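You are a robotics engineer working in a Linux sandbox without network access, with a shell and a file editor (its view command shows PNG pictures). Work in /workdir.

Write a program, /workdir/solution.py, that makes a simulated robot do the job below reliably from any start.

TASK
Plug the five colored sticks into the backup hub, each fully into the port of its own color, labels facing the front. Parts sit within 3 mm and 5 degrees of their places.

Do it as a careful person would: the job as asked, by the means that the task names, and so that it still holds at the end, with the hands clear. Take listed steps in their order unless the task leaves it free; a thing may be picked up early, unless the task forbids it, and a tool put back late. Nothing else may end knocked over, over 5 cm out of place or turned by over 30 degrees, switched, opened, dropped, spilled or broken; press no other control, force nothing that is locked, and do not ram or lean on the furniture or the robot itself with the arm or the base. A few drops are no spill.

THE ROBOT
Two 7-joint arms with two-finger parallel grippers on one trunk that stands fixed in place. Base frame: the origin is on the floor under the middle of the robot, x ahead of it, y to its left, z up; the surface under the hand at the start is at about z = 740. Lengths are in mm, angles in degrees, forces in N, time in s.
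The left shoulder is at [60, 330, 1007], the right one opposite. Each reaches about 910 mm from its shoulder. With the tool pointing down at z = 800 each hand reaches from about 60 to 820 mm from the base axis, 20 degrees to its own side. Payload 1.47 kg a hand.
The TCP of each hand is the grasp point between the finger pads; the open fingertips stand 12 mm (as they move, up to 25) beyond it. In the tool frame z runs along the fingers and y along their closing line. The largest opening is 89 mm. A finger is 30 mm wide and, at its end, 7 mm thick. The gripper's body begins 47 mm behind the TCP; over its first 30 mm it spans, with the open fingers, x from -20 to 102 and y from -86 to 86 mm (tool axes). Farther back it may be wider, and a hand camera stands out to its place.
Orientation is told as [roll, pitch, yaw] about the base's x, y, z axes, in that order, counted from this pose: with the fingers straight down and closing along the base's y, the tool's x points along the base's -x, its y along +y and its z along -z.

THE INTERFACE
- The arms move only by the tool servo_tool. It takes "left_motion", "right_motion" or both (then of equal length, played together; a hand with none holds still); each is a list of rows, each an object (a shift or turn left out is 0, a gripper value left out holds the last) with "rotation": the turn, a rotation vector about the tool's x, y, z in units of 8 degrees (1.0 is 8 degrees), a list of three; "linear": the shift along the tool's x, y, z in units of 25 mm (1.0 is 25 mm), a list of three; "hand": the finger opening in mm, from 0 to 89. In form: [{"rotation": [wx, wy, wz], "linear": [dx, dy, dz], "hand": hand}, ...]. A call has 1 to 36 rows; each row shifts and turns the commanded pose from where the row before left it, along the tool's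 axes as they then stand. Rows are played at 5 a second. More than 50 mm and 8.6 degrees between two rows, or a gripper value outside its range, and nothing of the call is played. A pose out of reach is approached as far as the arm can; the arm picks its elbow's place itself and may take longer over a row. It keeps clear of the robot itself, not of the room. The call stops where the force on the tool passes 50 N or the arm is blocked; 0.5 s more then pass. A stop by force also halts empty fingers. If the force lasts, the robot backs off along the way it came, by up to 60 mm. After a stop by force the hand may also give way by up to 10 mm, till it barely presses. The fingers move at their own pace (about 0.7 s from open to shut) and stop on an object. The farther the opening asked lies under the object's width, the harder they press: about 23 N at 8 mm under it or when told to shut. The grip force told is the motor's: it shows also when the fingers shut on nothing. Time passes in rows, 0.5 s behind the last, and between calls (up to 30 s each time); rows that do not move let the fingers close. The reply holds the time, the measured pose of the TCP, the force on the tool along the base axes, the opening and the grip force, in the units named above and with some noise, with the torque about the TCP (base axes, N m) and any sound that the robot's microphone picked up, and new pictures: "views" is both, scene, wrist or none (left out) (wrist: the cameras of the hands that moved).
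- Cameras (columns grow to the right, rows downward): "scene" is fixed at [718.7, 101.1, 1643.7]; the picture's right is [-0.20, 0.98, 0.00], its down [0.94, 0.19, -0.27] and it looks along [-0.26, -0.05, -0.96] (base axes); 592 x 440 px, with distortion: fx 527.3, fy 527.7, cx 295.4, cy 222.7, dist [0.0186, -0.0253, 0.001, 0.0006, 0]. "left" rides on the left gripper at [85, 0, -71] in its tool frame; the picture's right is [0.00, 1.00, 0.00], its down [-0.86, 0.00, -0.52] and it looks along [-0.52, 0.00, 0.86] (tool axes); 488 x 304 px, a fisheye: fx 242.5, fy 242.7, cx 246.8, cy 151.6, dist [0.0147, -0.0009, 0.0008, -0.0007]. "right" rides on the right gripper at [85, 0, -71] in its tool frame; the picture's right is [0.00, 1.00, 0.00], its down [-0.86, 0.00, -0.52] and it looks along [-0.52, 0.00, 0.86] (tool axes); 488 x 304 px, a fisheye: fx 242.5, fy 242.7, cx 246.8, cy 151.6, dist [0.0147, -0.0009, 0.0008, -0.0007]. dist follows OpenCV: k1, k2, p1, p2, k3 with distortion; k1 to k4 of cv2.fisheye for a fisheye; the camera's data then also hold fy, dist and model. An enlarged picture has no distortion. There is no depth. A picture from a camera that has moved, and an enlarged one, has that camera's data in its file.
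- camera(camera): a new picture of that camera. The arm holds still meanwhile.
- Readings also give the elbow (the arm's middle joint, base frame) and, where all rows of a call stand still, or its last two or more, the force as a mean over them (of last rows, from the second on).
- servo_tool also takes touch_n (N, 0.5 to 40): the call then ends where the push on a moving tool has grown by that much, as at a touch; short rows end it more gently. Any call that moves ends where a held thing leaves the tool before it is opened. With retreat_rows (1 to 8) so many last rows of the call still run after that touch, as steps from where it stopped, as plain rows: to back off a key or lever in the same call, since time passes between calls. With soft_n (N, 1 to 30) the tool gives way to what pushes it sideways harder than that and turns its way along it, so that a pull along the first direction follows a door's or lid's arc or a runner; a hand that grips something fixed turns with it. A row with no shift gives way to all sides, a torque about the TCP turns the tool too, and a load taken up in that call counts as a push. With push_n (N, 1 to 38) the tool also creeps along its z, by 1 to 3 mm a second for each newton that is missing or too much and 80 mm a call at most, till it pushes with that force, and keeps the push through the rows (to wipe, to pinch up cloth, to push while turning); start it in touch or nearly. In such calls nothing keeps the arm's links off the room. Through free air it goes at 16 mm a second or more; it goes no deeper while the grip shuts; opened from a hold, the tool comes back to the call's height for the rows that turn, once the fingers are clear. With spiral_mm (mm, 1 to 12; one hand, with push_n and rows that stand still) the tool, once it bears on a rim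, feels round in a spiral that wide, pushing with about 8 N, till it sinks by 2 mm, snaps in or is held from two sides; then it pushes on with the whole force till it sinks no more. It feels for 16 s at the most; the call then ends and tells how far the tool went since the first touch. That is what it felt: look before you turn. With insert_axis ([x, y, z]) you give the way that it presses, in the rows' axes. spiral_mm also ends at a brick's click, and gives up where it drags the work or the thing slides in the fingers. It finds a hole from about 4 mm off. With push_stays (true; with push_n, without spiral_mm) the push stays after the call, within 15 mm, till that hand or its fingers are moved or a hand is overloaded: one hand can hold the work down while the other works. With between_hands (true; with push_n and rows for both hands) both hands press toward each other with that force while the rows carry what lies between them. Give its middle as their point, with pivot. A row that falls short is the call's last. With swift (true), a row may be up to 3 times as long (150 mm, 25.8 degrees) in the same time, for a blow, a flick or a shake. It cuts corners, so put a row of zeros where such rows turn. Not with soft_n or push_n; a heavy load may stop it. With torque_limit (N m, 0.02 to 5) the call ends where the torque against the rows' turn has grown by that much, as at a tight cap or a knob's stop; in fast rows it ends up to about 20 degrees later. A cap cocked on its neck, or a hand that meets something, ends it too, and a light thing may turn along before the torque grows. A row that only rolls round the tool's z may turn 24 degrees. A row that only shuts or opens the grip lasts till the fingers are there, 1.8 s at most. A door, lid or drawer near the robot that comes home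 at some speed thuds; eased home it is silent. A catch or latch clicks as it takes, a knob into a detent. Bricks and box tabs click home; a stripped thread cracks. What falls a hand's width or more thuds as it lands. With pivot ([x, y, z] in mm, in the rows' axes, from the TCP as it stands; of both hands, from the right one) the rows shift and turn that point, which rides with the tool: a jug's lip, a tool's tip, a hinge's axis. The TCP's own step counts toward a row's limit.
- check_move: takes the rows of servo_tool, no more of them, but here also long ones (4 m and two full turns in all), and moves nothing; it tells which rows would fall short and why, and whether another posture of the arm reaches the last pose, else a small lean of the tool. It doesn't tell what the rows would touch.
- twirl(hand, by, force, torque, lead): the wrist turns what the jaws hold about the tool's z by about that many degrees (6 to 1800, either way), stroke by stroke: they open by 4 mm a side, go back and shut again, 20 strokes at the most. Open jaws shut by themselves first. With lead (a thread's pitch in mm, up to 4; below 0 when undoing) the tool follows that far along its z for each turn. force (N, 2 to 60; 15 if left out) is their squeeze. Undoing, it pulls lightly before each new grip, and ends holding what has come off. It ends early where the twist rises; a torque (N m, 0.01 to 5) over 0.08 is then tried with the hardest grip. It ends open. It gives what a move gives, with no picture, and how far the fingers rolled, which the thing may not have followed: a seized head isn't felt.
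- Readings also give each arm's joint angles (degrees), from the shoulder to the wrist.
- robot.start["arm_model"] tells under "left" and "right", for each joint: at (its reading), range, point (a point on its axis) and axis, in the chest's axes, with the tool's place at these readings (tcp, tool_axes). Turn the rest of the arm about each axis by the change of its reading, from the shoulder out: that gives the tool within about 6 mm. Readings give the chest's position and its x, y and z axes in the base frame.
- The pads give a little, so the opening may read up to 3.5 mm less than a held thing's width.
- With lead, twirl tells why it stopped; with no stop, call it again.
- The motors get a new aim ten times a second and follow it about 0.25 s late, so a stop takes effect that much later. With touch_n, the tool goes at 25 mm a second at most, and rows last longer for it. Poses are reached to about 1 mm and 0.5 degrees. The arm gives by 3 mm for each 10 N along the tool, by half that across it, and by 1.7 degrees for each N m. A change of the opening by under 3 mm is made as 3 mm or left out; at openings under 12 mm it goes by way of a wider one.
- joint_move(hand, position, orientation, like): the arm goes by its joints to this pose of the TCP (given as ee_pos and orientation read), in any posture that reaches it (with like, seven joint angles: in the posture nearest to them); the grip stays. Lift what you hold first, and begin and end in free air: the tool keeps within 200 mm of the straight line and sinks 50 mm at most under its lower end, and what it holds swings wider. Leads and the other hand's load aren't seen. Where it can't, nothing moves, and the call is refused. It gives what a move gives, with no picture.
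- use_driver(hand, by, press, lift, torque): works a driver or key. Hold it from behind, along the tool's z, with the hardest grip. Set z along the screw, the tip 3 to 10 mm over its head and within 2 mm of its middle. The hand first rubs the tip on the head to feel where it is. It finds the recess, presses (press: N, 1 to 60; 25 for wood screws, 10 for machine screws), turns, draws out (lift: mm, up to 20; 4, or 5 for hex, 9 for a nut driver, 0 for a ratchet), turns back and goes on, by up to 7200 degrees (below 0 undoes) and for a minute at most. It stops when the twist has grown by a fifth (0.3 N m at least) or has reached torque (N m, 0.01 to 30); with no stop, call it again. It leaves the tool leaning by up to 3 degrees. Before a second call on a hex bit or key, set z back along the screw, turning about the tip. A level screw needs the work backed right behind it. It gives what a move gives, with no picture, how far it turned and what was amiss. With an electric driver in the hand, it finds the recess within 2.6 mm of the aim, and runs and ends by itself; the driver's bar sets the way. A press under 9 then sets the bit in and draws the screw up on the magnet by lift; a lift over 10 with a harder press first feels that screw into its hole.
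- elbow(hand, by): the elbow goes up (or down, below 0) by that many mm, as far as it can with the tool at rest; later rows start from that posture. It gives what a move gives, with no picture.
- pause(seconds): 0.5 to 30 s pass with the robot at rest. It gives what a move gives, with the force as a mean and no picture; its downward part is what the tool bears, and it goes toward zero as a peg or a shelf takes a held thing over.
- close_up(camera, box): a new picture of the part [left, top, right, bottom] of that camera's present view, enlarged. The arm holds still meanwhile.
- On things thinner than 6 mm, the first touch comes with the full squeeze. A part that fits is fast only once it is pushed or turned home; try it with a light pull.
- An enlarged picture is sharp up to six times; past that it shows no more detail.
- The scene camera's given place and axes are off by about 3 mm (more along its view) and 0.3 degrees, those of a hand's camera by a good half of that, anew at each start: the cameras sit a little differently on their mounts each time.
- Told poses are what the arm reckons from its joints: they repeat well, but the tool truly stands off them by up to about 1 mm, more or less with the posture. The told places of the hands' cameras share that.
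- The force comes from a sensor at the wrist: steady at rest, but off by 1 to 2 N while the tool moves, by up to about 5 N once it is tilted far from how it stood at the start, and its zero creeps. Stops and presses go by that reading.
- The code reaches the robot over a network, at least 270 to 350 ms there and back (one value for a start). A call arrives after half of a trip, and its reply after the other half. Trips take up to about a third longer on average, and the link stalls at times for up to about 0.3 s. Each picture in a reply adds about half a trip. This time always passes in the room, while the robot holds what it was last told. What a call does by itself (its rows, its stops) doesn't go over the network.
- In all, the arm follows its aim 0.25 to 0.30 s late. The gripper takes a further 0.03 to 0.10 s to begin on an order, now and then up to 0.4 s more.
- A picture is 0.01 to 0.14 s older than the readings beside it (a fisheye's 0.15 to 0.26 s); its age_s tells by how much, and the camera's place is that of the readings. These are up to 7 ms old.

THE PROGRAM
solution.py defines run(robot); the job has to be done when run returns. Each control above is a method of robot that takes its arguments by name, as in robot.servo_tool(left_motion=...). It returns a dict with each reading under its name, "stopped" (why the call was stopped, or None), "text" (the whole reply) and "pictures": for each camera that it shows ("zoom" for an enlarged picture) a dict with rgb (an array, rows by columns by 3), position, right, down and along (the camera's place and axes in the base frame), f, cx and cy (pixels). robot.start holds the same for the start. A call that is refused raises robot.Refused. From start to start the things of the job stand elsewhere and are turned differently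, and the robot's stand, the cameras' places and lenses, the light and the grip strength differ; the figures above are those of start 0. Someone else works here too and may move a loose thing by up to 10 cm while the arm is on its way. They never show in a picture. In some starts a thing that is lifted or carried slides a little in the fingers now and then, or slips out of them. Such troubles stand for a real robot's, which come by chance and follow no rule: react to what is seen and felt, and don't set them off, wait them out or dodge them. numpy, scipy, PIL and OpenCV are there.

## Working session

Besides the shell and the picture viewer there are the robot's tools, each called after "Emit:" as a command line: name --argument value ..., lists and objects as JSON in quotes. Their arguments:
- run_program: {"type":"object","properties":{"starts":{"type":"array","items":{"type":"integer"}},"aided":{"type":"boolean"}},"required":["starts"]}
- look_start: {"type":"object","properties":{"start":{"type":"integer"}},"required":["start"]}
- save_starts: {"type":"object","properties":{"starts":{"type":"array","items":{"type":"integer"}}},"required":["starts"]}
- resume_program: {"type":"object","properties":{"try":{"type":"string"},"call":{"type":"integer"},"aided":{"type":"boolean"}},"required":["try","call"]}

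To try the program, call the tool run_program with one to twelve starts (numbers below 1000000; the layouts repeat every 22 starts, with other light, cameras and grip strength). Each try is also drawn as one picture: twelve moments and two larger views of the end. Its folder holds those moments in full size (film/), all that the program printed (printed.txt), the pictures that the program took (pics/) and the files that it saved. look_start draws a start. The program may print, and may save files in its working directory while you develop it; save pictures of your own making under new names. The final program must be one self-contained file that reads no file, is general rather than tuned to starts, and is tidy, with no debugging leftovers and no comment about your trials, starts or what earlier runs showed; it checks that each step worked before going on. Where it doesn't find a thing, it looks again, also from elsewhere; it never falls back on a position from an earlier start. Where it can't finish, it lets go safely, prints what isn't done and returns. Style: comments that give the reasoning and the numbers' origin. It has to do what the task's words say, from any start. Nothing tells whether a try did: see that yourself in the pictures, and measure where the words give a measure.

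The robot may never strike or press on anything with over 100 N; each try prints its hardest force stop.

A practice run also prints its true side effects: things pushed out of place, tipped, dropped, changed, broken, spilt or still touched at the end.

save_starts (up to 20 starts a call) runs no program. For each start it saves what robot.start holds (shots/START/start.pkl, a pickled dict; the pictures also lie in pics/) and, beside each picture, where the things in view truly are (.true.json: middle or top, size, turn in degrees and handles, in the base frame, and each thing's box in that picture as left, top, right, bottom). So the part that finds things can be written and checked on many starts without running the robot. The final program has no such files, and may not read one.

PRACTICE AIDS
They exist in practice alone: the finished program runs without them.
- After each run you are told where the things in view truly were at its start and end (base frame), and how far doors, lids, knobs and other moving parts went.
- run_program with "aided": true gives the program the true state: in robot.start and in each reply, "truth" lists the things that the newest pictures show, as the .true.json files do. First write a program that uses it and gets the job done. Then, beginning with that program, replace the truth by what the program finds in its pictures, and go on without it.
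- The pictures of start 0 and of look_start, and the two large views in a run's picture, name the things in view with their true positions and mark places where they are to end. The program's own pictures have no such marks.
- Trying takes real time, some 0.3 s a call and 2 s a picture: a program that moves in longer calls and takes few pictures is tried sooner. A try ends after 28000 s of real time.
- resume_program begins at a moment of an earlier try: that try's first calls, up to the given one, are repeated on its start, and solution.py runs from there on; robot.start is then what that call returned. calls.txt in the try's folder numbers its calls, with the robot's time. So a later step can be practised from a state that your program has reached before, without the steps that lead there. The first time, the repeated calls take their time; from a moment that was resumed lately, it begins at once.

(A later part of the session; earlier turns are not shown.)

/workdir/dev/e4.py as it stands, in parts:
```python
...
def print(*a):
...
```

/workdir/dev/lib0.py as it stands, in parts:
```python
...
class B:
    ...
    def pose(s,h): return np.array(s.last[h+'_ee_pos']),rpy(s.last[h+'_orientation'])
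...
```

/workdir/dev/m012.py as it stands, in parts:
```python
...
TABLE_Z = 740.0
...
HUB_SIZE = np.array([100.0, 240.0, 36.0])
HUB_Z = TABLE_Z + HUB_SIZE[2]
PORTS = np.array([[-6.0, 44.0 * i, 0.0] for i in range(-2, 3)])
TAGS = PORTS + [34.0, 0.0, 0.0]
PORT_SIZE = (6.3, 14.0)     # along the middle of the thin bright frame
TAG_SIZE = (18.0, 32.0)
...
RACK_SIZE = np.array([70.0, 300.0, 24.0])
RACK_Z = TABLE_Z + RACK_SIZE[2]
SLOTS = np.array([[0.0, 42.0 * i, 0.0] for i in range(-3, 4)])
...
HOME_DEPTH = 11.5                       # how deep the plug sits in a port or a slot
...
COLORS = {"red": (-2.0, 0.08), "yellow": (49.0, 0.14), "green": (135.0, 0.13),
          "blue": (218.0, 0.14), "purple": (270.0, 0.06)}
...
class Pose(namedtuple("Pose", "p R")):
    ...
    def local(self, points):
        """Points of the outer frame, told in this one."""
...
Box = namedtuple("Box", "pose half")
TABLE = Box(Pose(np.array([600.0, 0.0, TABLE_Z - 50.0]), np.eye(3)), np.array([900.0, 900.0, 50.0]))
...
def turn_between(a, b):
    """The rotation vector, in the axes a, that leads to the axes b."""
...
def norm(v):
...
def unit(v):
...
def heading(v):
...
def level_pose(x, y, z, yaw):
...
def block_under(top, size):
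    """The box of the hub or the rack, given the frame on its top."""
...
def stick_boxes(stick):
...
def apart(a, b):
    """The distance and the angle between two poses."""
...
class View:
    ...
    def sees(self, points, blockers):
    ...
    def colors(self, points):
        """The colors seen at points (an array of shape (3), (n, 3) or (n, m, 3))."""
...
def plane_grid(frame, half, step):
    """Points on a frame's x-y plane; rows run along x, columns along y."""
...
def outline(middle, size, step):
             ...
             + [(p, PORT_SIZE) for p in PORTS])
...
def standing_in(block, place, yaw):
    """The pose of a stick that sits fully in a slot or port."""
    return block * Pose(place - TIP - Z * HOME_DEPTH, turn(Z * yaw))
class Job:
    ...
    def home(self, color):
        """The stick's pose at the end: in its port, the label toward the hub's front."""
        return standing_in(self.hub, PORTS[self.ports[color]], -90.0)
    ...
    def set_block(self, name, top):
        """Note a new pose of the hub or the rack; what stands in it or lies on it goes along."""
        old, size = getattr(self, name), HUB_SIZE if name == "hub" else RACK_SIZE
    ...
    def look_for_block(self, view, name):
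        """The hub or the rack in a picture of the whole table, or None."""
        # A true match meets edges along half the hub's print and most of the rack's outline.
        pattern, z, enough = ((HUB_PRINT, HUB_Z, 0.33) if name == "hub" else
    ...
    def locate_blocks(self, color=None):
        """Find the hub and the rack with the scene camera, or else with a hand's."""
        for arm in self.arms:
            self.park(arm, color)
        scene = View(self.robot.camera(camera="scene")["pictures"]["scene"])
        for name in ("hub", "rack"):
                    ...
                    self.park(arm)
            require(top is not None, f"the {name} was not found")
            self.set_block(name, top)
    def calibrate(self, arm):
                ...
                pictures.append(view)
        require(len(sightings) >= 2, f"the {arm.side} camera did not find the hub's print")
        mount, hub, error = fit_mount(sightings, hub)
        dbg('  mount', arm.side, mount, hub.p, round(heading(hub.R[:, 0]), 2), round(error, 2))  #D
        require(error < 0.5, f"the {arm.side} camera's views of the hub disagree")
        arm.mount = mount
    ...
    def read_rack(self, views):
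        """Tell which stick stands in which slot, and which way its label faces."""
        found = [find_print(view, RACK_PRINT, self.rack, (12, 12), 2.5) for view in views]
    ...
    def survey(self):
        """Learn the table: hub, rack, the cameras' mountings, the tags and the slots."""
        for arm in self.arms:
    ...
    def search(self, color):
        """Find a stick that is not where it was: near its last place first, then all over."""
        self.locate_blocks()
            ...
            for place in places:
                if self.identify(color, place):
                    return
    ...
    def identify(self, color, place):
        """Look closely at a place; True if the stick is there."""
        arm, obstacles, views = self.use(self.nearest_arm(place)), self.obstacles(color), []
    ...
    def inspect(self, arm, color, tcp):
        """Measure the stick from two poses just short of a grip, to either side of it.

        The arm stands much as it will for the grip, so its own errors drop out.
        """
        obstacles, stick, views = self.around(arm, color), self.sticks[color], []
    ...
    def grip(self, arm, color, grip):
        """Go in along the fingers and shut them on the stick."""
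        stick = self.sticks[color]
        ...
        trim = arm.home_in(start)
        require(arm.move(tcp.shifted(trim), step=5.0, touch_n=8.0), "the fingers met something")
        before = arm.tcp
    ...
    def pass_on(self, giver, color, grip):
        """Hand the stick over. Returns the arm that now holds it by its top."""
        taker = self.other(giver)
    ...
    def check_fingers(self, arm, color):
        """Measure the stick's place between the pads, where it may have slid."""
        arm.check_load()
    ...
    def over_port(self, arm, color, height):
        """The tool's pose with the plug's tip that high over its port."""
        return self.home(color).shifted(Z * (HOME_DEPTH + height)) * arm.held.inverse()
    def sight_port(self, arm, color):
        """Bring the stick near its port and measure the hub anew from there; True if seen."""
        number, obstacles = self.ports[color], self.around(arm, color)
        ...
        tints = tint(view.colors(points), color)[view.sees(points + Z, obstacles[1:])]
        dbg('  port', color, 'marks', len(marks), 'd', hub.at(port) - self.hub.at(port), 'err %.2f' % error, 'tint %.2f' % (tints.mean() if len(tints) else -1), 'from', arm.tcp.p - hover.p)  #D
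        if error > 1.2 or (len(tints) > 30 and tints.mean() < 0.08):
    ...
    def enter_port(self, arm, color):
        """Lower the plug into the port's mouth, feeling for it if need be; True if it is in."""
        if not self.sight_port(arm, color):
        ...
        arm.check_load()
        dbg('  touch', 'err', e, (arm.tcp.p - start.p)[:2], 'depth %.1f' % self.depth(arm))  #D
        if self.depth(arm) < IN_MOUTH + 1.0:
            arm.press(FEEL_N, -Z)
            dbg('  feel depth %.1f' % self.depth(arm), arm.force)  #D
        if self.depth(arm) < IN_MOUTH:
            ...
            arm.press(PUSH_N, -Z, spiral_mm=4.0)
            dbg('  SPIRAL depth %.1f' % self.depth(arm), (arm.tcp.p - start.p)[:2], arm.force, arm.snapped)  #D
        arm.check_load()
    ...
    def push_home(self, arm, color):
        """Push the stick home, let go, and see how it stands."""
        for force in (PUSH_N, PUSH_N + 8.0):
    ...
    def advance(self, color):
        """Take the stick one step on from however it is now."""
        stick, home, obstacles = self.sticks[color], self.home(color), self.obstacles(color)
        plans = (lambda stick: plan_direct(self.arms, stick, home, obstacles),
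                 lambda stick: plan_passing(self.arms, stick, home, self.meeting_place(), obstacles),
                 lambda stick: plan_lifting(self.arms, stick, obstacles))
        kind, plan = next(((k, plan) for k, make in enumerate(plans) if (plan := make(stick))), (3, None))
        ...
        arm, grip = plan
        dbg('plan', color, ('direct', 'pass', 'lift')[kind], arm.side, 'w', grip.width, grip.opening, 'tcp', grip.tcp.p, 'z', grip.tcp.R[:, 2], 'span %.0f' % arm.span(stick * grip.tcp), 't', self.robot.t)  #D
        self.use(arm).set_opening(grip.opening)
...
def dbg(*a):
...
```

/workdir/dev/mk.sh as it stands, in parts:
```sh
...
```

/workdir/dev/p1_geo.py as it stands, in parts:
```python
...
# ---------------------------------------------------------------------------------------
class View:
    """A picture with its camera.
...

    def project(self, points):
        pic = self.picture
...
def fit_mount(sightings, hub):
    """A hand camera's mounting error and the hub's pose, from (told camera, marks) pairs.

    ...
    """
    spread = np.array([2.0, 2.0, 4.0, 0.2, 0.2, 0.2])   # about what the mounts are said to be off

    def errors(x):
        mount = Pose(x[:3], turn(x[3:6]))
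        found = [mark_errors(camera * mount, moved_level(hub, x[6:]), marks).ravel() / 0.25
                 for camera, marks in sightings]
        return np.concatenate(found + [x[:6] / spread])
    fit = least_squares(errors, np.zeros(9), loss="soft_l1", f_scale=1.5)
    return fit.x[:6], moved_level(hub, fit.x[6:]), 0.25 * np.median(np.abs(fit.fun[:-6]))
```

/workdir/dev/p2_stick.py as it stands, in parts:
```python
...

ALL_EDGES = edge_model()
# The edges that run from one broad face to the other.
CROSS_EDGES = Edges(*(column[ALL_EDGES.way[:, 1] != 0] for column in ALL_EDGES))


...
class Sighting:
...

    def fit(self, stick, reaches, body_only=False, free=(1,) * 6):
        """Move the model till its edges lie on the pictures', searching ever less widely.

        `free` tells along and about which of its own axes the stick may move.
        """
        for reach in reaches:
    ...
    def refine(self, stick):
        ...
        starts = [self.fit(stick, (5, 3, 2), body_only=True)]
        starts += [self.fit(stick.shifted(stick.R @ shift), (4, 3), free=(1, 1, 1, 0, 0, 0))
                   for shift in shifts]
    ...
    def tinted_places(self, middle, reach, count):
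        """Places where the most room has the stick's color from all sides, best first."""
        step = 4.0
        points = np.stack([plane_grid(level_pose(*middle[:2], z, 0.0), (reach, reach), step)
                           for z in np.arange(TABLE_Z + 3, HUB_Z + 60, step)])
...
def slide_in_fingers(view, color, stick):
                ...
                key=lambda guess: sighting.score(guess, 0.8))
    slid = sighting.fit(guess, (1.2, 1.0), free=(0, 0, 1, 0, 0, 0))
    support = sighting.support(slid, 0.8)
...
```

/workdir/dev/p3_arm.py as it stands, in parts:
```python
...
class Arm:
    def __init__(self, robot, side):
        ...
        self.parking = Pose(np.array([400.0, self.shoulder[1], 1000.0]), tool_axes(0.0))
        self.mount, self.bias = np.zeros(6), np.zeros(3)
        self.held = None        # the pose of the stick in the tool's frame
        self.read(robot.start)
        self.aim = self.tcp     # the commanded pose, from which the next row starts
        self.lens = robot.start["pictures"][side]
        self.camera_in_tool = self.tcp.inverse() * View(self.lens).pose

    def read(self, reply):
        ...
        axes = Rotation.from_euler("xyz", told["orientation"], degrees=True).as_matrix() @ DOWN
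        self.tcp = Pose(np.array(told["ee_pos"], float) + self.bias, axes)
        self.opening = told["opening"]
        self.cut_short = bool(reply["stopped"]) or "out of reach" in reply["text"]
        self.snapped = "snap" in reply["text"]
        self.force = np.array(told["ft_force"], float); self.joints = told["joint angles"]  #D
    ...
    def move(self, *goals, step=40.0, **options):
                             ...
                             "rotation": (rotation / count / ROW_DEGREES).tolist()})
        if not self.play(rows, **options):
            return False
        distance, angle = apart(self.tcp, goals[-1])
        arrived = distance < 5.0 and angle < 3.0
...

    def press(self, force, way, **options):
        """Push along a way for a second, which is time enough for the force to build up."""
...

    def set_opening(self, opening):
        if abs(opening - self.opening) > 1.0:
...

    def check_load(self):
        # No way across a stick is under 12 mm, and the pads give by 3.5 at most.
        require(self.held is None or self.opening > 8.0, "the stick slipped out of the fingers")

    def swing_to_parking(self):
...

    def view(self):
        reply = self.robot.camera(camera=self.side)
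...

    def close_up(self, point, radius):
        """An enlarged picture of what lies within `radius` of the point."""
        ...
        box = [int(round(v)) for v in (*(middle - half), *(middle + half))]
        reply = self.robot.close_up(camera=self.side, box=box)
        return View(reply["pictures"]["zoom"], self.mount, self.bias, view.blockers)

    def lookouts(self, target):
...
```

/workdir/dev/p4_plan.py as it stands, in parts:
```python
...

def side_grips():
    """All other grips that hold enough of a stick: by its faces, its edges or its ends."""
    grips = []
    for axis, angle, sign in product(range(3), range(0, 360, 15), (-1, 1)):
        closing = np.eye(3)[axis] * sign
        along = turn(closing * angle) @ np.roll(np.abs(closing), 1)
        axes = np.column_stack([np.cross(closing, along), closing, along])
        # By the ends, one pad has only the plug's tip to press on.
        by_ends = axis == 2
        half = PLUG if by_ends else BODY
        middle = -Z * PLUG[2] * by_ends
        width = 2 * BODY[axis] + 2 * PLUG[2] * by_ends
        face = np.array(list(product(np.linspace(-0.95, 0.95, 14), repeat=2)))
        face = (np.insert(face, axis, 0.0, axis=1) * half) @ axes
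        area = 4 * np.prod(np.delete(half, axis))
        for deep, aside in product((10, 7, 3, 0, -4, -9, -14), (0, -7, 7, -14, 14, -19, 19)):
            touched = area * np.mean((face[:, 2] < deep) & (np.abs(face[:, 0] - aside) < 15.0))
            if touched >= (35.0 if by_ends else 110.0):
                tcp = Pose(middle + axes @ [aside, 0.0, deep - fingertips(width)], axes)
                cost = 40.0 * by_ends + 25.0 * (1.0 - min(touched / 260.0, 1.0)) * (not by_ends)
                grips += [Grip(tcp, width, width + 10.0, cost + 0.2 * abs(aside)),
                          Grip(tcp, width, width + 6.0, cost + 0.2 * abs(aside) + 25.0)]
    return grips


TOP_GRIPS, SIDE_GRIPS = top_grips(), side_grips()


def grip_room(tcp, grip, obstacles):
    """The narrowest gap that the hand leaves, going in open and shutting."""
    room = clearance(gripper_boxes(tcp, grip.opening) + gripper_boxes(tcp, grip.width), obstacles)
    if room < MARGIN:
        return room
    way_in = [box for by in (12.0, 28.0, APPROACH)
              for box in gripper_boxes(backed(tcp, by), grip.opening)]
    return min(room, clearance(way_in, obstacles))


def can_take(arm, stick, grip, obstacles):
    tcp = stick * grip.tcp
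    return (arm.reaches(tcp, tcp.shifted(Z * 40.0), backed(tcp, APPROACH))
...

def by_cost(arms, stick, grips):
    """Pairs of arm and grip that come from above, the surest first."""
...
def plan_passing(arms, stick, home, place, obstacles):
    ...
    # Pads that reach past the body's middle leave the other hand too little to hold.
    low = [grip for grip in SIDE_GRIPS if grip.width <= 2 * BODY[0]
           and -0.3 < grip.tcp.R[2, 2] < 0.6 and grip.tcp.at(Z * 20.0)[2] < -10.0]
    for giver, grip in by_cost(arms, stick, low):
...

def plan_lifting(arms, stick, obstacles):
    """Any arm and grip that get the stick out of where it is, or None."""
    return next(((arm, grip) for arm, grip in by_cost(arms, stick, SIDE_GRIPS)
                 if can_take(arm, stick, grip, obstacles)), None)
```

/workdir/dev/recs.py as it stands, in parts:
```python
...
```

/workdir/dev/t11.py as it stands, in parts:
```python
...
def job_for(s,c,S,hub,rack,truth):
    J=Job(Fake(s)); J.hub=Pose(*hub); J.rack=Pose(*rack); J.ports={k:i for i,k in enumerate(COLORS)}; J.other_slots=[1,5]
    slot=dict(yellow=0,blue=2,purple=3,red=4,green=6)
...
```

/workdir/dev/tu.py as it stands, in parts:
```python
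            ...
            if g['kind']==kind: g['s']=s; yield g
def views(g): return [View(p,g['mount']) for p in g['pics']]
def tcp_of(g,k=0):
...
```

```bash
cd /workdir/dev; python - <<'E'
from recs import records; import numpy as np
R=records('../runs/012_start0')
z=R[43][2]['pictures']['zoom']; z2=R[44][2]['pictures']['zoom']
print({k:v for k,v in z.items() if k!='rgb'}); print({k:v for k,v in z2.items() if k!='rgb'})
E
python - <<'E'
def sub(s,a,b):
    assert s.count(a)==1,(s.count(a),a); return s.replace(a,b)
def cut(s,a,b,new):
    i=s.index(a); j=s.index(b,i); return s[:i]+new+s[j:]
s=open('/workdir/dev/p1_geo.py').read()
s=cut(s,'class View:','    def project(self','''def told_camera(picture):
    axes = np.column_stack([picture[k] for k in ("right", "down", "along")])
    return Pose(np.asarray(picture["position"], float), axes)


class View:
    """A picture, the pose of its camera, and the parts of the hand that carries that camera."""

    def __init__(self, picture, pose, blockers=()):
        self.picture, self.pose, self.eye, self.blockers = picture, pose, pose.p, list(blockers)
        self.rgb = np.asarray(picture["rgb"], np.float32)

''')
s=sub(s,'''    spread = np.array([2.0, 2.0, 4.0, 0.2, 0.2, 0.2])   # about what the mounts are said to be off

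    def errors(x):
        mount = Pose(x[:3], turn(x[3:6]))
        found = [mark_errors(camera * mount, moved_level(hub, x[6:]), marks).ravel() / 0.25
                 for camera, marks in sightings]
''','''    spread = np.array([2.5, 2.5, 4.0, 0.2, 0.2, 0.2])   # about what the mounts are said to be off

    def mount(x):
        return Pose(x[:3], turn(x[3:6]))

    def errors(x):
        found = [mark_errors(view.pose * mount(x), moved_level(hub, x[6:]), marks).ravel() / 0.25
                 for view, marks in sightings]
''')
s=sub(s,'return fit.x[:6], moved_level','return mount(fit.x), moved_level')
s=sub(s,'from (told camera, marks) pairs','from (view, marks) pairs')
open('/workdir/dev/p1_geo.py','w').write(s)

s=open('/workdir/dev/p3_arm.py').read()
s=sub(s,'''        self.mount, self.bias = np.zeros(6), np.zeros(3)
        self.held = None        # the pose of the stick in the tool's frame
''','''        self.held = None        # the pose of the stick in the tool's frame
        self.snapped = False    # whether a plug was heard to snap in since the last grip
''')
s=sub(s,'''        self.camera_in_tool = self.tcp.inverse() * View(self.lens).pose
''','''        # The place told with a picture is off in a way that doesn't turn with the hand, which no
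        # mounting explains. So the camera is reckoned from the tool, and its mounting is measured.
        self.camera = self.tcp.inverse() * told_camera(self.lens)
''')
s=sub(s,'''float) + self.bias, axes)
        self.opening = told["opening"]
''','''float), axes)
        self.opening, self.upward_force = told["opening"], told["ft_force"][2]
''')
s=sub(s,'self.snapped = "snap" in','self.snapped |= "snap" in')
s=sub(s,'''        if not self.play(rows, **options):
            return False
        distance''','''        # Two still rows let the arm settle, for the reading and for a picture that may follow.
        if not self.play(rows + [STILL] * 2, **options):
            return False
        distance''')
s=cut(s,'    def press(self','    def set_opening','''    def press(self, force, **options):
        """Push straight down for a second, in which the force builds up; then take the push off."""
        up = Z @ self.tcp.R
        self.play([STILL] * 5, push_n=force, insert_axis=(-up).tolist(), **options)
        dbg('    pressed', force, self.tcp.p, self.force, self.snapped)  #D
        # The push leaves the commanded pose about 0.7 mm deeper for each newton. A little less
        # than that is taken back, so that the hand never pulls.
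        for _ in range(2):
            if self.upward_force > 3.0:
                self.play([dict(STILL, linear=(up * 0.55 * self.upward_force / ROW_MM).tolist())])
        self.aim = self.tcp

''')
s=cut(s,'    def view(self):','    def close_up','''    def view_of(self, picture):
        return View(picture, self.tcp * self.camera, gripper_boxes(self.tcp, self.opening))

    def view(self):
        return self.view_of(self.robot.camera(camera=self.side)["pictures"][self.side])

    def expected_view(self, tcp):
        """The camera as it would stand with the tool there, for planning."""
        return View(self.lens, tcp * self.camera, self.boxes(tcp))

''')
s=sub(s,'''        reply = self.robot.close_up(camera=self.side, box=box)
        return View(reply["pictures"]["zoom"], self.mount, self.bias, view.blockers)
''','''        return self.view_of(self.robot.close_up(camera=self.side, box=box)["pictures"]["zoom"])
''')
s=s.replace('camera_in_tool','camera')
open('/workdir/dev/p3_arm.py','w').write(s)

s=open('/workdir/dev/p4_plan.py').read()
s=cut(s,'def side_grips():','def grip_room','''def side_grips():
    """All other grips by the faces or the edges that get enough of the body between the pads."""
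    grips = []
    for axis, angle, sign in product((0, 1), range(0, 360, 15), (-1, 1)):
        closing, width = np.eye(3)[axis] * sign, 2 * BODY[axis]
        along = turn(closing * angle) @ Z
        axes = np.column_stack([np.cross(closing, along), closing, along])
        face = np.array(list(product(np.linspace(-0.95, 0.95, 14), repeat=2)))
        face = (np.insert(face, axis, 0.0, axis=1) * BODY) @ axes
        area = 4 * np.prod(np.delete(BODY, axis))
        for deep, aside in product((10, 7, 3, 0, -4, -9, -14), (0, -7, 7, -14, 14, -19, 19)):
            touched = area * np.mean((face[:, 2] < deep) & (np.abs(face[:, 0] - aside) < 15.0))
            if touched >= 110.0:    # square millimetres: a fifth of a narrow face
                tcp = Pose(axes @ [aside, 0.0, deep - fingertips(width)], axes)
                cost = 25.0 * max(0.0, 1.0 - touched / 260.0) + 0.2 * abs(aside)
                grips += [Grip(tcp, width, width + 10.0, cost),
                          Grip(tcp, width, width + 6.0, cost + 25.0)]
    return grips


def end_grips():
    """Grips by the two ends, for a stick that lies between the hub and the rack.

    The pads may stand askew to it and hold it by two corners: that holds while the line between
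    these corners is within the pads' friction, for which 22 degrees is a safe figure.
    """
    grips = []
    for (flat, wide), side, skew, sign in product(((1, 0), (0, 1)), (-1, 1), range(-36, 37, 6),
                                                  (-1, 1)):
        along, across = np.eye(3)[flat] * side, np.eye(3)[wide]
        closing = turn(along * skew) @ Z
        # The body's corners are rounded: they stand about a millimetre farther in.
        corner = across * np.sign(closing @ across)
        top, tip = Z * BODY[2] + corner * (BODY[wide] - 1.0), TIP - corner * PLUG[wide]
        if angle_between(top - tip, closing) > 22.0:
            continue
        width = (top - tip) @ closing
        axes = np.column_stack([np.cross(closing * sign, along), closing * sign, along])
        # The pads are 30 wide; each corner stays 3 inside them.
        play = 12.0 - abs((top - tip) @ axes[:, 0]) / 2
        for deep, aside, spare in product((6, 3), (0.0, -play, play), (10.0, 6.0)):
            tcp = Pose((top + tip) / 2 + axes @ [aside, 0.0, deep - fingertips(width)], axes)
            cost = 40.0 + 0.4 * abs(skew) + 0.5 * abs(aside) + 4.0 * (10.0 - spare) - deep
            grips.append(Grip(tcp, width, width + spare, cost))
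    return grips


TOP_GRIPS, SIDE_GRIPS, END_GRIPS = top_grips(), side_grips(), end_grips()


''')
s=cut(s,'def grip_room','def by_cost','''def can_take(arm, stick, grip, obstacles, margin=MARGIN):
    """Whether the arm reaches the grip, and the hand has room to go in open and to shut."""
    tcp = stick * grip.tcp
    if not arm.reaches(tcp, tcp.shifted(Z * 40.0), backed(tcp, APPROACH)):
        return False
    stages = [(tcp, grip.width)] + [(backed(tcp, by), grip.opening) for by in (0, 12, 28, APPROACH)]
    return all(clearance(gripper_boxes(*stage), obstacles) >= margin for stage in stages)


''')
s=sub(s,'''    low = [grip for grip in SIDE_GRIPS if grip.width <= 2 * BODY[0]
           and -0.3 < grip.tcp.R[2, 2] < 0.6 and grip.tcp.at(Z * 20.0)[2] < -10.0]''','''    low = [grip for grip in SIDE_GRIPS
           if -0.3 < grip.tcp.R[2, 2] < 0.6 and grip.tcp.at(Z * 20.0)[2] < -10.0]''')
s=cut(s+'@@','def plan_lifting','@@','''def plan_lifting(arms, stick, obstacles):
    """Any arm and grip that get the stick out of where it is, if need be with less room."""
    pairs = by_cost(arms, stick, SIDE_GRIPS + END_GRIPS)
    return next(((arm, grip) for margin in (MARGIN, MARGIN / 2) for arm, grip in pairs
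                 if can_take(arm, stick, grip, obstacles, margin)), None)
''')[:-2]
open('/workdir/dev/p4_plan.py','w').write(s)
E
```

```text
{'position': array([583.9, -95.4, 931.3]), 'right': array([-1.0e+00,  3.2e-03,  7.0e-04]), 'down': array([0.0032, 0.9456, 0.3253]), 'along': array([ 4.000e-04,  3.253e-01, -9.456e-01]), 'f': 843.4, 'cx': 363.1, 'cy': 218.7, 'age_s': 0.215}
{'position': array([583.9, -95.4, 931.4]), 'right': array([-1.0e+00,  3.1e-03,  6.0e-04]), 'down': array([0.0031, 0.9456, 0.3253]), 'along': array([ 4.000e-04,  3.253e-01, -9.456e-01]), 'f': 807.1, 'cx': 264.6, 'cy': 29.8, 'age_s': 0.214}
```

```bash
cd /workdir/dev; cat > p5_job.py <<'E'


# ---------------------------------------------------------------------------------------
# What stands where
# ---------------------------------------------------------------------------------------
# Size, print, and the share of that print which meets an edge in a true match. The scene camera
# resolves half of the hub's print and most of the rack's outline.
BLOCKS = {"hub": (HUB_SIZE, HUB_PRINT, 0.33), "rack": (RACK_SIZE, RACK_PRINT, 0.6)}
IN_MOUTH = 3.2      # a port's chamfer is 1.5 deep; deeper than twice that, the plug is in


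def standing_in(block, place, yaw):
    """The pose of a stick that sits fully in a slot or port."""
    return block * Pose(place - TIP - Z * HOME_DEPTH, turn(Z * yaw))


def find_block(view, name):
    """The frame on the top of the hub or the rack, from a picture of the whole table; or None."""
    size, pattern, enough = BLOCKS[name]
    table = level_pose(620.0, 0.0, TABLE_Z + size[2], 0.0)     # the middle of the arms' reach
    for swing in (12.0, 180.0):
        top, score = find_print(view, pattern, table, (280, 340), swing)
        dbg('  block', name, top.p, round(heading(top.R[:, 0]), 1), round(score, 2))  #D
        if score > enough:
            return top
    return None


def tag_points(hub, tag):
    return plane_grid(Pose(hub.at(tag + Z), hub.R), np.array(TAG_SIZE) / 2 - 2, 2.0).reshape(-1, 3)


def tints_seen(views, color, points, blockers):
    """The tint at each of the points, once for each view that sees it."""
    return np.concatenate([tint(view.colors(points), color)[view.sees(points, blockers)]
                           for view in views])


def assign_colors(views, places):
    """Give each color the place (points, blockers) that shows it best: color, number, tint."""
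    table = np.array([[np.append(tints_seen(views, color, *place), 0.0).mean() for place in places]
                      for color in COLORS])
    rows, numbers = linear_sum_assignment(table, maximize=True)
    dbg('  assign', numbers, table[rows, numbers], np.sort(table.ravel())[-6].round(2))  #D
    return list(zip(COLORS, numbers, table[rows, numbers]))


class Table:
    """All that is known of the things on the table."""

    def __init__(self):
        self.tops = {}          # "hub", "rack": the frame on its top
        self.ports = {}         # color: the number of its port
        self.other_slots = list(range(len(SLOTS)))      # these may hold sticks that aren't ours
        self.sticks = {}        # color: where that stick is, or was last
        self.lost = set(COLORS)     # colors that have to be looked for

    @property
    def hub(self):
        return self.tops["hub"]

    @property
    def rack(self):
        return self.tops["rack"]

    def set_top(self, name, top):
        """Note a new pose of the hub or the rack; what stands in it or lies on it goes along."""
        old = self.tops.get(name, top)
        for color, stick in self.sticks.items():
            if np.all(np.abs(old.local(stick.p)[:2]) < BLOCKS[name][0][:2] / 2):
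                self.sticks[color] = top * old.inverse() * stick
        self.tops[name] = top

    def set_stick(self, color, stick):
        # What stands or lies nearer to level than the pictures can tell is level.
        self.sticks[color] = levelled(stick) if apart(stick, levelled(stick))[1] < 2.0 else stick
        self.lost.discard(color)

    def blocks(self):
        return [block_under(top, BLOCKS[name][0]) for name, top in self.tops.items()]

    def standing(self, but=None):
        """The boxes of all the sticks but one."""
        sticks = [stick for color, stick in self.sticks.items()
                  if color != but and color not in self.lost]
        if "rack" in self.tops:
            sticks += [standing_in(self.rack, SLOTS[slot], 0.0) for slot in self.other_slots]
        return [box for stick in sticks for box in stick_boxes(stick)]

    def obstacles(self, but=None):
        return [TABLE] + self.blocks() + self.standing(but)

    def free_place(self):
        """A place on the bare table, near enough for both hands to reach it with ease."""
        places = [level_pose(x, y, TABLE_Z, 0.0) for x, y in product((390, 330, 450), (0, -90, 90))]
        things = self.blocks() + self.standing()
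        return max(places, key=lambda place: clearance([Box(place, np.full(3, 50.0))], things)).p

    def meeting_place(self):
        # High enough for a leaning hand's camera, which stands out 108 mm from the tool's axis.
        return self.free_place() + Z * 130.0

    def home(self, color):
        """The stick's pose at the end: in its port, the label toward the hub's front."""
        return standing_in(self.hub, PORTS[self.ports[color]], -90.0)

    def stands_out(self, color):
        """How far the stick is short of home; None unless it is in its port, the right way round."""
        if color in self.lost:
            return None
        home, stick = self.home(color), self.sticks[color]
        x, y, z = home.local(stick.p)
        fits = np.hypot(x, y) < 3.5 and z < HOME_DEPTH - IN_MOUTH and apart(home, stick)[1] < 5.0
        return z if fits else None

    def seated(self, color):
        # Short of the snap a stick stands 4.5 mm out; the pictures tell its height to about 1.
        out = self.stands_out(color)
        return out is not None and out < 2.3

    def read_tags(self, views):
        found = assign_colors(views, [(tag_points(self.hub, tag), []) for tag in TAGS])
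        # With four colors plain, the fifth port is the one left over.
        require(sum(share > 0.15 for _, _, share in found) >= 4, "the tags could not be read")
        self.ports = {color: port for color, port, _ in found}

    def read_rack(self, views):
        """Tell which stick stands in which slot, and which way its label faces."""
        rack, score = max((find_print(view, RACK_PRINT, self.rack, (12, 12), 2.5) for view in views),
                          key=lambda result: result[1])
        dbg('  rack', rack.p, round(heading(rack.R[:, 0]), 1), round(score, 2), 'from', self.rack.p)  #D
        require(score > 0.5, "the rack is not where it was")
        self.set_top("rack", rack)
        bodies = [Box(standing_in(rack, slot, 0.0), BODY) for slot in SLOTS]
        upper_half = np.array(list(product((-7, 0, 7), (-4, 4), (8, 15, 21))), float)
        places = [(body.pose.at(upper_half), bodies[:slot] + bodies[slot + 1:])
                  for slot, body in enumerate(bodies)]
        for color, slot, share in assign_colors(views, places):
            if share > 0.12:    # a slot with no such stick shows under 0.1
                sighting = Sighting(views, color, self.blocks() + places[slot][1])
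                ways = [sighting.fit(standing_in(rack, SLOTS[slot], yaw), (4, 3), free=SHIFT_ONLY)
                        for yaw in (0.0, 180.0)]
                self.set_stick(color, max(ways, key=lambda way: sighting.score(way, 1.2)))
                self.other_slots.remove(slot)


# ---------------------------------------------------------------------------------------
# The job
# ---------------------------------------------------------------------------------------
ROUNDS, STEPS_PER_ROUND = 3, 8      # a fallen stick takes up to three steps, if none goes amiss
# A port takes the plug's first half at about 8 N and snaps at about 15. The hub lies loose and
# the pads slip at about 30 N, so the push grows only till the snap is heard.
TOUCH_N, FEEL_N, PUSHES_N = 5.0, 10.0, (20.0, 25.0, 30.0)
CARRY = 30.0        # the plug's height over the hub on its way there: as far as a stick can slide
THICK = 2 * BODY[1]


class Job:
    def __init__(self, robot):
        self.robot = robot
        self.arms = [Arm(robot, "left"), Arm(robot, "right")]
        self.table = Table()
        self.scene_errors = {}      # "hub", "rack": what corrects the scene camera's pose of it

    def other(self, arm):
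        return self.arms[1 - self.arms.index(arm)]

    def around(self, arm, but=None):
        """All that an arm has to keep clear of."""
        other = self.other(arm)
        return self.table.obstacles(but) + gripper_boxes(other.tcp, other.opening)

    def park(self, arm, color=None):
        if not arm.parked():
            arm.travel(arm.parking, self.around(arm, color))

    def use(self, arm):
        self.park(self.other(arm))
        return arm

    def nearest_arm(self, place):
        return self.use(min(self.arms, key=lambda arm: norm(arm.shoulder - place)))

    # ---- looking

    def look_round(self, arm, place, radius=None):
        """Pictures of a place from several sides; enlarged, if a radius is given."""
        views = []
        for tcp in arm.lookouts(place):
            arm.travel(tcp, self.around(arm))
            views.append(arm.close_up(place, radius) if radius else arm.view())
        return views

    def locate_blocks(self, color=None):
        """Find the hub and the rack with the scene camera, or else with a hand's.

        Returns the scene camera's own findings.
        """
        for arm in self.arms:
            self.park(arm, color)
        picture = self.robot.camera(camera="scene")["pictures"]["scene"]
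        in_scene = {}
        for name in BLOCKS:
            top = find_block(View(picture, told_camera(picture)), name)
            if top is not None:
                in_scene[name] = top
                top = self.scene_errors.get(name, level_pose(0, 0, 0, 0)) * top
            for arm, x in product(self.arms, (420.0, 540.0)):
                if top is None and arm.held is None:
                    lookout = Pose(np.array([x, 110.0 * arm.sign, 960.0]), tool_axes(0.0, 30.0))
                    arm.travel(lookout, self.around(arm))
                    top = find_block(arm.view(), name)
                    self.park(arm)
            require(top is not None, f"the {name} was not found")
            self.table.set_top(name, top)
        return in_scene

    def calibrate(self, arm):
        """Measure the hand camera's mounting, and the hub, on the hub's print. Returns the views."""
        sightings = []
        for yaw, lean in ((-90, 0), (0, 0), (90, 0), (-45, 15), (45, 15)):
            # The fingertips stay 15 mm over any stick in the rack.
            tcp = Pose(self.table.hub.at([8.0, 0.0, 75.0]), tool_axes(yaw, lean))
            if len(sightings) < 3 and arm.reaches(tcp):
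                arm.travel(tcp, self.around(arm))
                view = arm.view()
                hub, _ = find_print(view, HUB_PRINT, self.table.hub, (20, 20), 5.0)
                marks = hub_marks(view, hub, 3.5, [])
                dbg('  cal', arm.side, yaw, hub.p, len(marks))  #D
                if len(marks) >= 3:
                    sightings.append((view, marks))
        require(len(sightings) >= 2, f"the {arm.side} camera did not find the hub's print")
        mount, hub, error = fit_mount(sightings, self.table.hub)
        dbg('  mount', arm.side, mount.p, turn_between(np.eye(3), mount.R), hub.p, round(heading(hub.R[:, 0]), 2), round(error, 2))  #D
        require(error < 0.5, f"the {arm.side} camera's views of the hub disagree")
        arm.camera *= mount
        self.table.set_top("hub", hub)
        return [View(view.picture, view.pose * mount, view.blockers) for view, _ in sightings]

    def survey(self):
        """Learn the table: hub, rack, the cameras' mountings, the tags and the slots."""
        self.table = table = Table()
        for arm in self.arms:
            arm.swing_to_parking()
            arm.set_opening(THICK + 10.0)
        in_scene, hub_views, rack_views = self.locate_blocks(), [], []
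        for arm in self.arms:
            hub_views += self.calibrate(self.use(arm))
            near_half = min((table.rack.at([0.0, y, 25.0]) for y in (-65.0, 65.0)),
                            key=lambda place: norm(place - arm.shoulder))
            rack_views += self.look_round(arm, near_half)
        table.read_rack(rack_views)
        table.read_tags(hub_views)
        self.scene_errors = {name: table.tops[name] * top.inverse() for name, top in in_scene.items()}

    def search(self, color):
        """Find a stick that is not where it was: near its last place first, then all over."""
        table = self.table
        self.locate_blocks()
        spots = [table.sticks[color].p] if color in table.sticks else []
        middle = (table.hub.p + table.rack.p) / 2
        spots += [middle + [x, y, 0.0] for x, y in product((0, -190, 150), (0, -190, 190))]
        for spot in spots:
            spot = np.append(spot[:2], RACK_Z)
            views = self.look_round(self.nearest_arm(spot), spot)
            places = Sighting(views, color, table.obstacles()).tinted_places(spot, 200.0, 3)
            dbg('  search', color, spot, len(views), [p.round() for p in places])  #D
            if any(self.identify(color, place) for place in places):
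                return
        raise Mishap("it was not found")

    def identify(self, color, place):
        """Look closely at a place; True if the stick is there."""
        views = self.look_round(self.nearest_arm(place), place, 60.0)
        sighting = Sighting(views, color, self.table.obstacles(color))
        places = sighting.tinted_places(place, 45.0, 2)
        if places:
            stick = sighting.recognize(places, [TABLE] + self.table.blocks())
            dbg('  identify', color, place.round(), len(views), stick.at([0, 0, -6]), stick.R[2], 'truth', self.robot.true(color))  #D
            if sighting.certain(stick):
                self.table.set_stick(color, stick)
        return color not in self.table.lost

    def inspect(self, arm, color, tcp):
        """Measure the stick from two poses just short of a grip, to either side of it.

        The arm stands much as it will for the grip, so its own errors drop out.
        """
        obstacles, stick, views = self.around(arm, color), self.table.sticks[color], []
        for back in (70.0, 100.0):
            poses = [backed(tcp, back).shifted(tcp.R[:, 1] * by) for by in range(-66, 67, 22)]
            poses = [pose for pose in poses
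                     if arm.reaches(pose) and clearance(arm.boxes(pose), obstacles) > 10.0]
            if len(poses) >= 3:
                break
        require(len(poses) >= 2, "there is no room to look at it")
        for pose in sorted((poses[0], poses[-1]), key=lambda pose: norm(pose.p - arm.tcp.p)):
            arm.travel(pose, obstacles + stick_boxes(stick))
            views.append(arm.close_up(stick.p, 45.0))
        sighting = Sighting(views, color, obstacles)
        fit = sighting.refine(stick)
        dbg('  inspect', arm.side, color, fit.at([0, 0, -6]), 'd', fit.p - stick.p, turn_between(stick.R, fit.R), 'truth', self.robot.true(color))  #D
        if not sighting.certain(fit):
            fit = sighting.recognize([stick.p], [TABLE] + self.table.blocks())
            require(sighting.certain(fit), "it is not where it was")
        self.table.set_stick(color, fit)

    def look_over(self):
        """Check that what was plugged in still sits home."""
        table = self.table
        self.locate_blocks()
        views = []
        for y in (-55.0, 55.0):
            place = table.hub.at([PORTS[0, 0], y, 20.0])
            views.append(self.look_round(self.nearest_arm(place), place, 80.0))
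        for color in filter(table.seated, COLORS):
            near = views[int(PORTS[table.ports[color], 1] > 0)]
            sighting = Sighting(near, color, table.obstacles(color))
            table.set_stick(color, sighting.refine(table.home(color)))
            dbg('  over', color, table.home(color).local(table.sticks[color].p))  #D
            if not (sighting.certain(table.sticks[color]) and table.seated(color)):
                table.lost.add(color)

    # ---- handling a stick

    def grip(self, arm, color, grip):
        """Go in along the fingers and shut them on the stick."""
        tcp = self.table.sticks[color] * grip.tcp
        start = backed(tcp, APPROACH)
        arm.set_opening(grip.opening)
        arm.travel(start, self.around(arm))
        trim = arm.home_in(start)
        require(arm.move(tcp.shifted(trim), step=5.0, touch_n=8.0), "the fingers met something")
        arm.set_opening(0.0)
        dbg('  grip', arm.side, 'err', tcp.local(arm.tcp.p), 'trim', trim, 'opening', arm.opening, round(grip.width, 1), arm.force)  #D
        require(-3.5 < arm.opening - grip.width < 2.5, "the fingers did not shut on it")
        # The pads bring the stick to their middle and square it; along them it stays as it was.
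        off = tcp.inverse() * arm.tcp
        along_pads = Pose(off.p * [1, 0, 1], turn(Y * turn_between(np.eye(3), off.R)))
        arm.held, arm.snapped = (grip.tcp * along_pads).inverse(), False

    def lift(self, arm):
        # Over the depth of a slot it goes gently, in case the stick is caught.
        free = arm.move(arm.aim.shifted(Z * 14.0), step=5.0, touch_n=15.0)
        arm.check_load()
        require(free, "it is caught")
        arm.move(arm.aim.shifted(Z * 26.0), step=15.0)
        arm.check_load()

    def release(self, arm):
        arm.set_opening(min(max(arm.opening, THICK) + 10.0, WIDE))
        arm.held = None
        arm.move(backed(arm.aim, APPROACH), step=15.0)

    def lay_down(self, arm, color):
        """Put what the hand holds on the bare table. It may roll over there, so it counts as lost."""
        self.table.lost.add(color)
        # The fingertips stop just over the table, if the stick (57 long) hasn't touched before.
        lowest = Pose(self.table.free_place() + Z * (fingertips(arm.opening) + 1.5), tool_axes(0.0))
        arm.travel(lowest.shifted(Z * 75.0), self.around(arm))
        arm.move(lowest, step=4.0, touch_n=4.0)
        self.table.sticks[color] = arm.tcp * arm.held
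        self.release(arm)

    def pass_on(self, giver, color, grip):
        """Hand the stick over. Returns the arm that now holds it by its top."""
        table, taker = self.table, self.other(giver)
        meeting = meeting_pose(giver, grip, table.meeting_place())
        giver.travel(meeting * giver.held.inverse(), self.around(giver, color))
        table.set_stick(color, giver.tcp * giver.held)

        def top_grip():
            top = plan_taking_over(taker, table.sticks[color], table.home(color),
                                   gripper_boxes(giver.tcp, giver.opening), table.obstacles(color))
            require(top is not None, "the other hand can't get at it")
            return top
        self.inspect(taker, color, table.sticks[color] * top_grip().tcp)
        dbg('  taking', top_grip().tcp.p, top_grip().tcp.R[:, 2])  #D
        self.grip(taker, color, top_grip())
        self.release(giver)
        self.park(giver, color)
        return taker

    def check_fingers(self, arm, color):
        """Measure the stick's place between the pads, where it may have slid."""
        arm.check_load()
        expected = arm.tcp * arm.held
        view = arm.close_up(expected.at(-Z * 4.0), 34.0)
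        slide = slide_in_fingers(View(view.picture, view.pose), color, expected)
        # The picture tells a slide to about a millimetre. Where it tells none, the touch will.
        if slide is not None and abs(slide) > 1.5:
            arm.held *= Pose(-Z * slide, np.eye(3))

    def over_port(self, arm, color, height):
        """The tool's pose with the plug's tip that high over its port."""
        return self.table.home(color).shifted(Z * (HOME_DEPTH + height)) * arm.held.inverse()

    def sight_port(self, arm, color):
        """Bring the stick near its port and measure the hub anew from there; True if seen."""
        table, obstacles = self.table, self.around(arm, color)
        port, tag = PORTS[table.ports[color]], TAGS[table.ports[color]]
        blockers, hover = table.standing(color), self.over_port(arm, color, CARRY)

        def marks_seen(tcp):
            view = arm.expected_view(tcp)
            return sum(sees_mark(view, table.hub, middle, size, blockers)
                       for middle, size in ((port, PORT_SIZE), (tag, TAG_SIZE)))
        # Straight over the port, the hand or the next stick may hide it: then step back or aside.
        away = -unit(hover.R[:, 0] * [1, 1, 0])
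        poses = [hover.shifted(away * back + table.hub.R[:, 0] * front + Z * up)
                 for back, front, up in ((0, 0, 0), (10, 0, 0), (25, 36, 0), (45, 36, 0),
                                         (65, 36, 0), (25, 0, 30), (50, 0, 30), (0, 0, 30))]
        poses = [tcp for tcp in poses
                 if arm.reaches(tcp) and clearance(arm.boxes(tcp), obstacles) > 7.0]
        arm.travel(max(poses, key=marks_seen, default=hover), obstacles)
        view = arm.close_up(table.hub.at((port + tag) / 2), 45.0)
        marks = hub_marks(view, table.hub, 4.0, blockers + stick_boxes(arm.tcp * arm.held))
        if not marks:
            return False
        hub = fit_hub(view, table.hub, marks)
        error = np.abs(mark_errors(view.pose, hub, marks)).max()
        # The next port looks just the same: the tag's color tells them apart.
        tints = tints_seen([view], color, tag_points(hub, tag), blockers)
        dbg('  port', color, 'marks', len(marks), 'd', hub.at(port) - table.hub.at(port), 'err %.2f' % error, 'tint %.2f' % (tints.mean() if len(tints) else -1), 'from', arm.tcp.p - hover.p)  #D
        if error > 1.2 or (len(tints) > 30 and tints.mean() < 0.08):
            return False
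        table.set_top("hub", hub)
        return True

    def depth(self, arm):
        return HUB_Z - (arm.tcp * arm.held).at(TIP)[2]

    def enter_port(self, arm, color, spiral):
        """Lower the plug into the port's mouth, feeling for it if need be; True if it is in."""
        if not self.sight_port(arm, color):
            self.locate_blocks(color)
            require(self.sight_port(arm, color), "its port can't be made out")
        self.check_fingers(arm, color)
        start = self.over_port(arm, color, 5.0)
        arm.travel(start, self.around(arm, color))
        arm.home_in(start)
        e = arm.tcp.p - start.p  #D
        arm.move(arm.aim.shifted(-Z * 12.0), step=1.5, touch_n=TOUCH_N)
        arm.check_load()
        dbg('  touch', 'err', e, (arm.tcp.p - start.p)[:2], 'depth %.1f' % self.depth(arm))  #D
        if self.depth(arm) < IN_MOUTH + 1.0:
            arm.press(FEEL_N)
            dbg('  feel depth %.1f' % self.depth(arm), arm.force)  #D
        if self.depth(arm) < IN_MOUTH:
            # A stick that slid on the way down stops the hand just as early as a miss does.
            self.check_fingers(arm, color)
        if self.depth(arm) < IN_MOUTH:
            arm.press(PUSHES_N[0], spiral_mm=spiral)
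            dbg('  SPIRAL depth %.1f' % self.depth(arm), (arm.tcp.p - start.p)[:2], arm.force, arm.snapped)  #D
        arm.check_load()
        self.dbg_start = start  #D
        return arm.snapped or self.depth(arm) >= IN_MOUTH

    def insert(self, arm, color):
        for spiral in (4.0, 6.0, 8.0):
            if self.enter_port(arm, color, spiral):
                return
            arm.move(arm.aim.shifted(Z * 18.0), step=6.0)
        raise Mishap("its plug did not find the port")

    def push_home(self, arm, color):
        """Push the stick home, let go, and see how it stands."""
        for force in PUSHES_N:
            if not arm.snapped:
                arm.press(force)
        dbg('  SEAT', arm.side, color, 'depth %.1f' % self.depth(arm), 'lateral (tool)', ((arm.tcp.p - self.dbg_start.p) * [1, 1, 0] @ arm.tcp.R)[:2], arm.force, arm.snapped)  #D
        self.table.set_stick(color, self.table.home(color))
        tcp = arm.tcp
        self.release(arm)
        self.inspect(arm, color, tcp)

    def advance(self, color):
        """Take the stick one step on from however it is now.

        One that stands is plugged in by the hand that takes it. One that lies is passed to the
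        other hand first. One that lies out of the way of both is put down on the bare table.
        """
        table = self.table
        stick, home, obstacles = table.sticks[color], table.home(color), table.obstacles(color)
        direct = plan_direct(self.arms, stick, home, obstacles)
        passing = not direct and plan_passing(self.arms, stick, home, table.meeting_place(), obstacles)
        plan = direct or passing or plan_lifting(self.arms, stick, obstacles)
        require(plan is not None, "no grip gets at it")
        arm, grip = plan
        dbg('plan', color, 'direct' if direct else 'pass' if passing else 'lift', arm.side, 'w %.0f/%.0f' % (grip.width, grip.opening), 'tcp', grip.tcp.p, 'z', grip.tcp.R[:, 2], 'span %.0f' % arm.span(stick * grip.tcp), 't', self.robot.t)  #D
        self.use(arm).set_opening(grip.opening)
        self.inspect(arm, color, stick * grip.tcp)
        seen = table.sticks[color]
        if apart(seen, stick)[1] > 15.0 or not can_take(arm, seen, grip, obstacles, MARGIN / 4):
            dbg('  REPLAN')  #D
            return      # it lies otherwise than it seemed: the next step plans anew
        self.grip(arm, color, grip)
        if direct and table.stands_out(color) is not None:
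            self.push_home(arm, color)
            return
        self.lift(arm)
        if passing:
            arm = self.pass_on(arm, color, grip)
        if direct or passing:
            self.insert(arm, color)
            self.push_home(arm, color)
        else:
            self.lay_down(arm, color)

    def recover(self, color):
        """After a mishap: get empty hands into free air, and lay down what is still held."""
        self.table.lost.add(color)
        for arm in self.arms:
            if arm.held is not None:
                self.table.sticks[color] = arm.tcp * arm.held
            if not arm.holds() and not arm.parked():
                self.release(arm)
        for arm in filter(Arm.holds, self.arms):
            self.use(arm).move(arm.aim.shifted(Z * 25.0), step=8.0)
            self.lay_down(arm, color)

    def attempt(self, what, step, *arguments):
        """Run a step; True if it passed all its checks."""
        try:
            step(*arguments)
            return True
        except (Mishap, self.robot.Refused) as trouble:
            print(f"{what}: {trouble}")
            dbg('MISHAP', what, trouble, 't', self.robot.t)  #D
            return False

    def plug(self, color):
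        what = f"The {color} stick"
        for _ in range(STEPS_PER_ROUND):
            if color in self.table.lost and not self.attempt(what, self.search, color):
                return
            if self.table.seated(color):
                return
            if not self.attempt(what, self.advance, color):
                # The stick may slip out once more while it is laid down.
                if not self.attempt(what, self.recover, color):
                    self.attempt(what, self.recover, color)

    def undone(self):
        return [color for color in COLORS if not (self.table.ports and self.table.seated(color))]

    def do(self):
        for _ in range(ROUNDS):
            if self.table.ports or self.attempt("Looking at the table", self.survey):
                for color in sorted(self.undone(), key=self.table.ports.get):
                    self.plug(color)
                self.attempt("The last look", self.look_over)
            if not self.undone():
                break
        for arm in self.arms:
            if arm.held is not None:
                self.attempt("Letting go", self.release, arm)
            self.attempt("Drawing back", self.park, arm)


def run(robot):
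    robot = Rec(robot)  #D
    job = Job(robot)
    job.do()
    dbg('END', job.undone(), robot.t)  #D
    if job.undone():
        print("Not done: these sticks were not seen home in their ports:", ", ".join(job.undone()))
    else:
        print("All five sticks sit home in their ports, with their labels to the front.")
E
python - <<'E'
def sub(s,a,b):
    assert s.count(a)==1,(s.count(a),a); return s.replace(a,b)
s=open('/workdir/dev/p3_arm.py').read()
s=sub(s,'''    def check_load(self):
        # No way across a stick is under 12 mm, and the pads give by 3.5 at most.
        require(self.held is None or self.opening > 8.0, "the stick slipped out of the fingers")
''','''    def holds(self):
        # No way across a stick's body is under 12 mm, and the pads give by 3.5 at most.
        return self.held is not None and self.opening > 8.0

    def check_load(self):
        require(self.held is None or self.holds(), "it slipped out of the fingers")
''')
open('/workdir/dev/p3_arm.py','w').write(s)
s=open('/workdir/dev/p2_stick.py').read()
s=sub(s,'''ALL_EDGES = edge_model()
''','''ALL_EDGES = edge_model()
# Along and about which of its own axes a fit may move the stick.
ANY_WAY, SHIFT_ONLY, SLIDE_ONLY = (1, 1, 1, 1, 1, 1), (1, 1, 1, 0, 0, 0), (0, 0, 1, 0, 0, 0)
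''')
s=sub(s,'''free=(1,) * 6):
        """Move the model till its edges lie on the pictures', searching ever less widely.

        `free` tells along and about which of its own axes the stick may move.
        """''','''free=ANY_WAY):
        """Move the model till its edges lie on the pictures', searching ever less widely."""''')
s=sub(s,'free=(1, 1, 1, 0, 0, 0))','free=SHIFT_ONLY)'); s=sub(s,'free=(0, 0, 1, 0, 0, 0))','free=SLIDE_ONLY)')
s=sub(s,'''        step = 4.0
        points = np.stack(''','''        if len(self.views) < 2:
            return []
        step = 4.0
        points = np.stack(''')
open('/workdir/dev/p2_stick.py','w').write(s)
s=open('/workdir/dev/t11.py').read()
s=sub(s,"J=Job(Fake(s)); J.hub=Pose(*hub); J.rack=Pose(*rack);","A=Job(Fake(s)); J=A.table; J.arms=A.arms; J.lost=set(); J.tops=dict(hub=Pose(*hub),rack=Pose(*rack));")
open('/workdir/dev/t11.py','w').write(s)
s=open('/workdir/dev/tu.py').read()
s=sub(s,"View(p,g['mount'])","View(p,told_camera(p)*Pose(g['mount'][:3],turn(g['mount'][3:])))")
open('/workdir/dev/tu.py','w').write(s)
E
sh mk.sh; OMP_NUM_THREADS=1 python t11.py | cut -c1-20,60- | grep -v 'pass\|direct'
```

```text
0 gre [ 73.  86. -30.] clear 1.8 lift 2.1s l w58/68 [-2. 18. -6.] lean 0
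0 pur [ 75.  56. -29-0. ] clear 3.2 lift 2.0s l w56/66 [-2. 18. -6.] lean 3
3 pur [ 95.  10. -30.] clear 3.9 lift 3.2s l w57/67 [-12.  18.  -6.] lean 0
3 yel [ 69. -51. -30.] clear 4.8 lift 3.9s r w58/68 [  2. -17.  -6.] lean 0
3 blu [-30.  32.   7clear 0.7 lift 1.6s l w20/30 [ 0. 22.  7.] lean 0
5 red [ 59. -29.  -2 ] clear 0.1 lift 2.5s l w20/30 [ 0.  7. 28.] lean 2
5 pur [-32.  83.   6.] clear 0.1 lift 2.2s l w20/30 [ 0. 22. -0.] lean 0
5 yel [ 76.  -8. -26.] clear 16.0 lift 3.6s l w57/67 [-15.   0.  -6.] lean 0
9 gre [133. 104.  11 0.7] clear -6.2 lift 3.0s l w20/30 [  0. -16.   1.] lean 21
9 red [ 86. -70. -27.] clear 6.1 lift 3.3s r w57/67 [-15. -10.  -5.] lean 0
9 blu [270. -42. -28 0. ] clear 60.0 lift 1.5s r w20/30 [  0. -25.  14.] lean 29
2 gre [ 76. 128. -30.] clear 2.0 lift 2.1s l w20/30 [ 0. 22. -0.] lean 0
2 red [280.  74. -26.] clear 60.0 NONE 1.7s
2 pur [ 70.  35. -30clear 1.4 lift 3.0s l w58/68 [ 9. 17. -7.] lean 0
2 yel [-22. -48.   6-0. ] clear -0.6 lift 2.8s l w20/30 [ 0. 25. 14.] lean 3
2 blu [ 86. -69. -30.] clear 1.9 lift 2.1s l w20/30 [  0. -22.   0.] lean 0
4 pur [ 89.  52. -29clear 7.3 lift 3.0s l w57/67 [12. 18. -6.] lean 0
4 yel [ 71. -49. -29.] clear 4.1 lift 3.2s r w58/68 [ 2. 17. -6.] lean 0
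4 blu [-12.  -3.   7.] clear -0.0 lift 2.5s l w57/67 [ 0. 18. -6.] lean 0
7 red [ 76.   5. -27.] clear 17.4 lift 3.4s r w57/67 [-15.   0.  -6.] lean 0
7 yel [ 92. -39. -29ar 4.1 lift 2.1s r w58/68 [ 2. 17. -6.] lean 0
7 blu [-12.  14.   6.] clear -0.0 lift 2.1s r w57/67 [ 0. 18. -6.] lean 0
29 pur [152. -27.  1  0.7] clear -5.0 lift 3.2s r w12/22 [19.  0. 18.] lean 49
29 yel [-17. -56.   0.] clear 0.2 lift 1.7s r w20/30 [ 0. 22. 19.] lean 0
```

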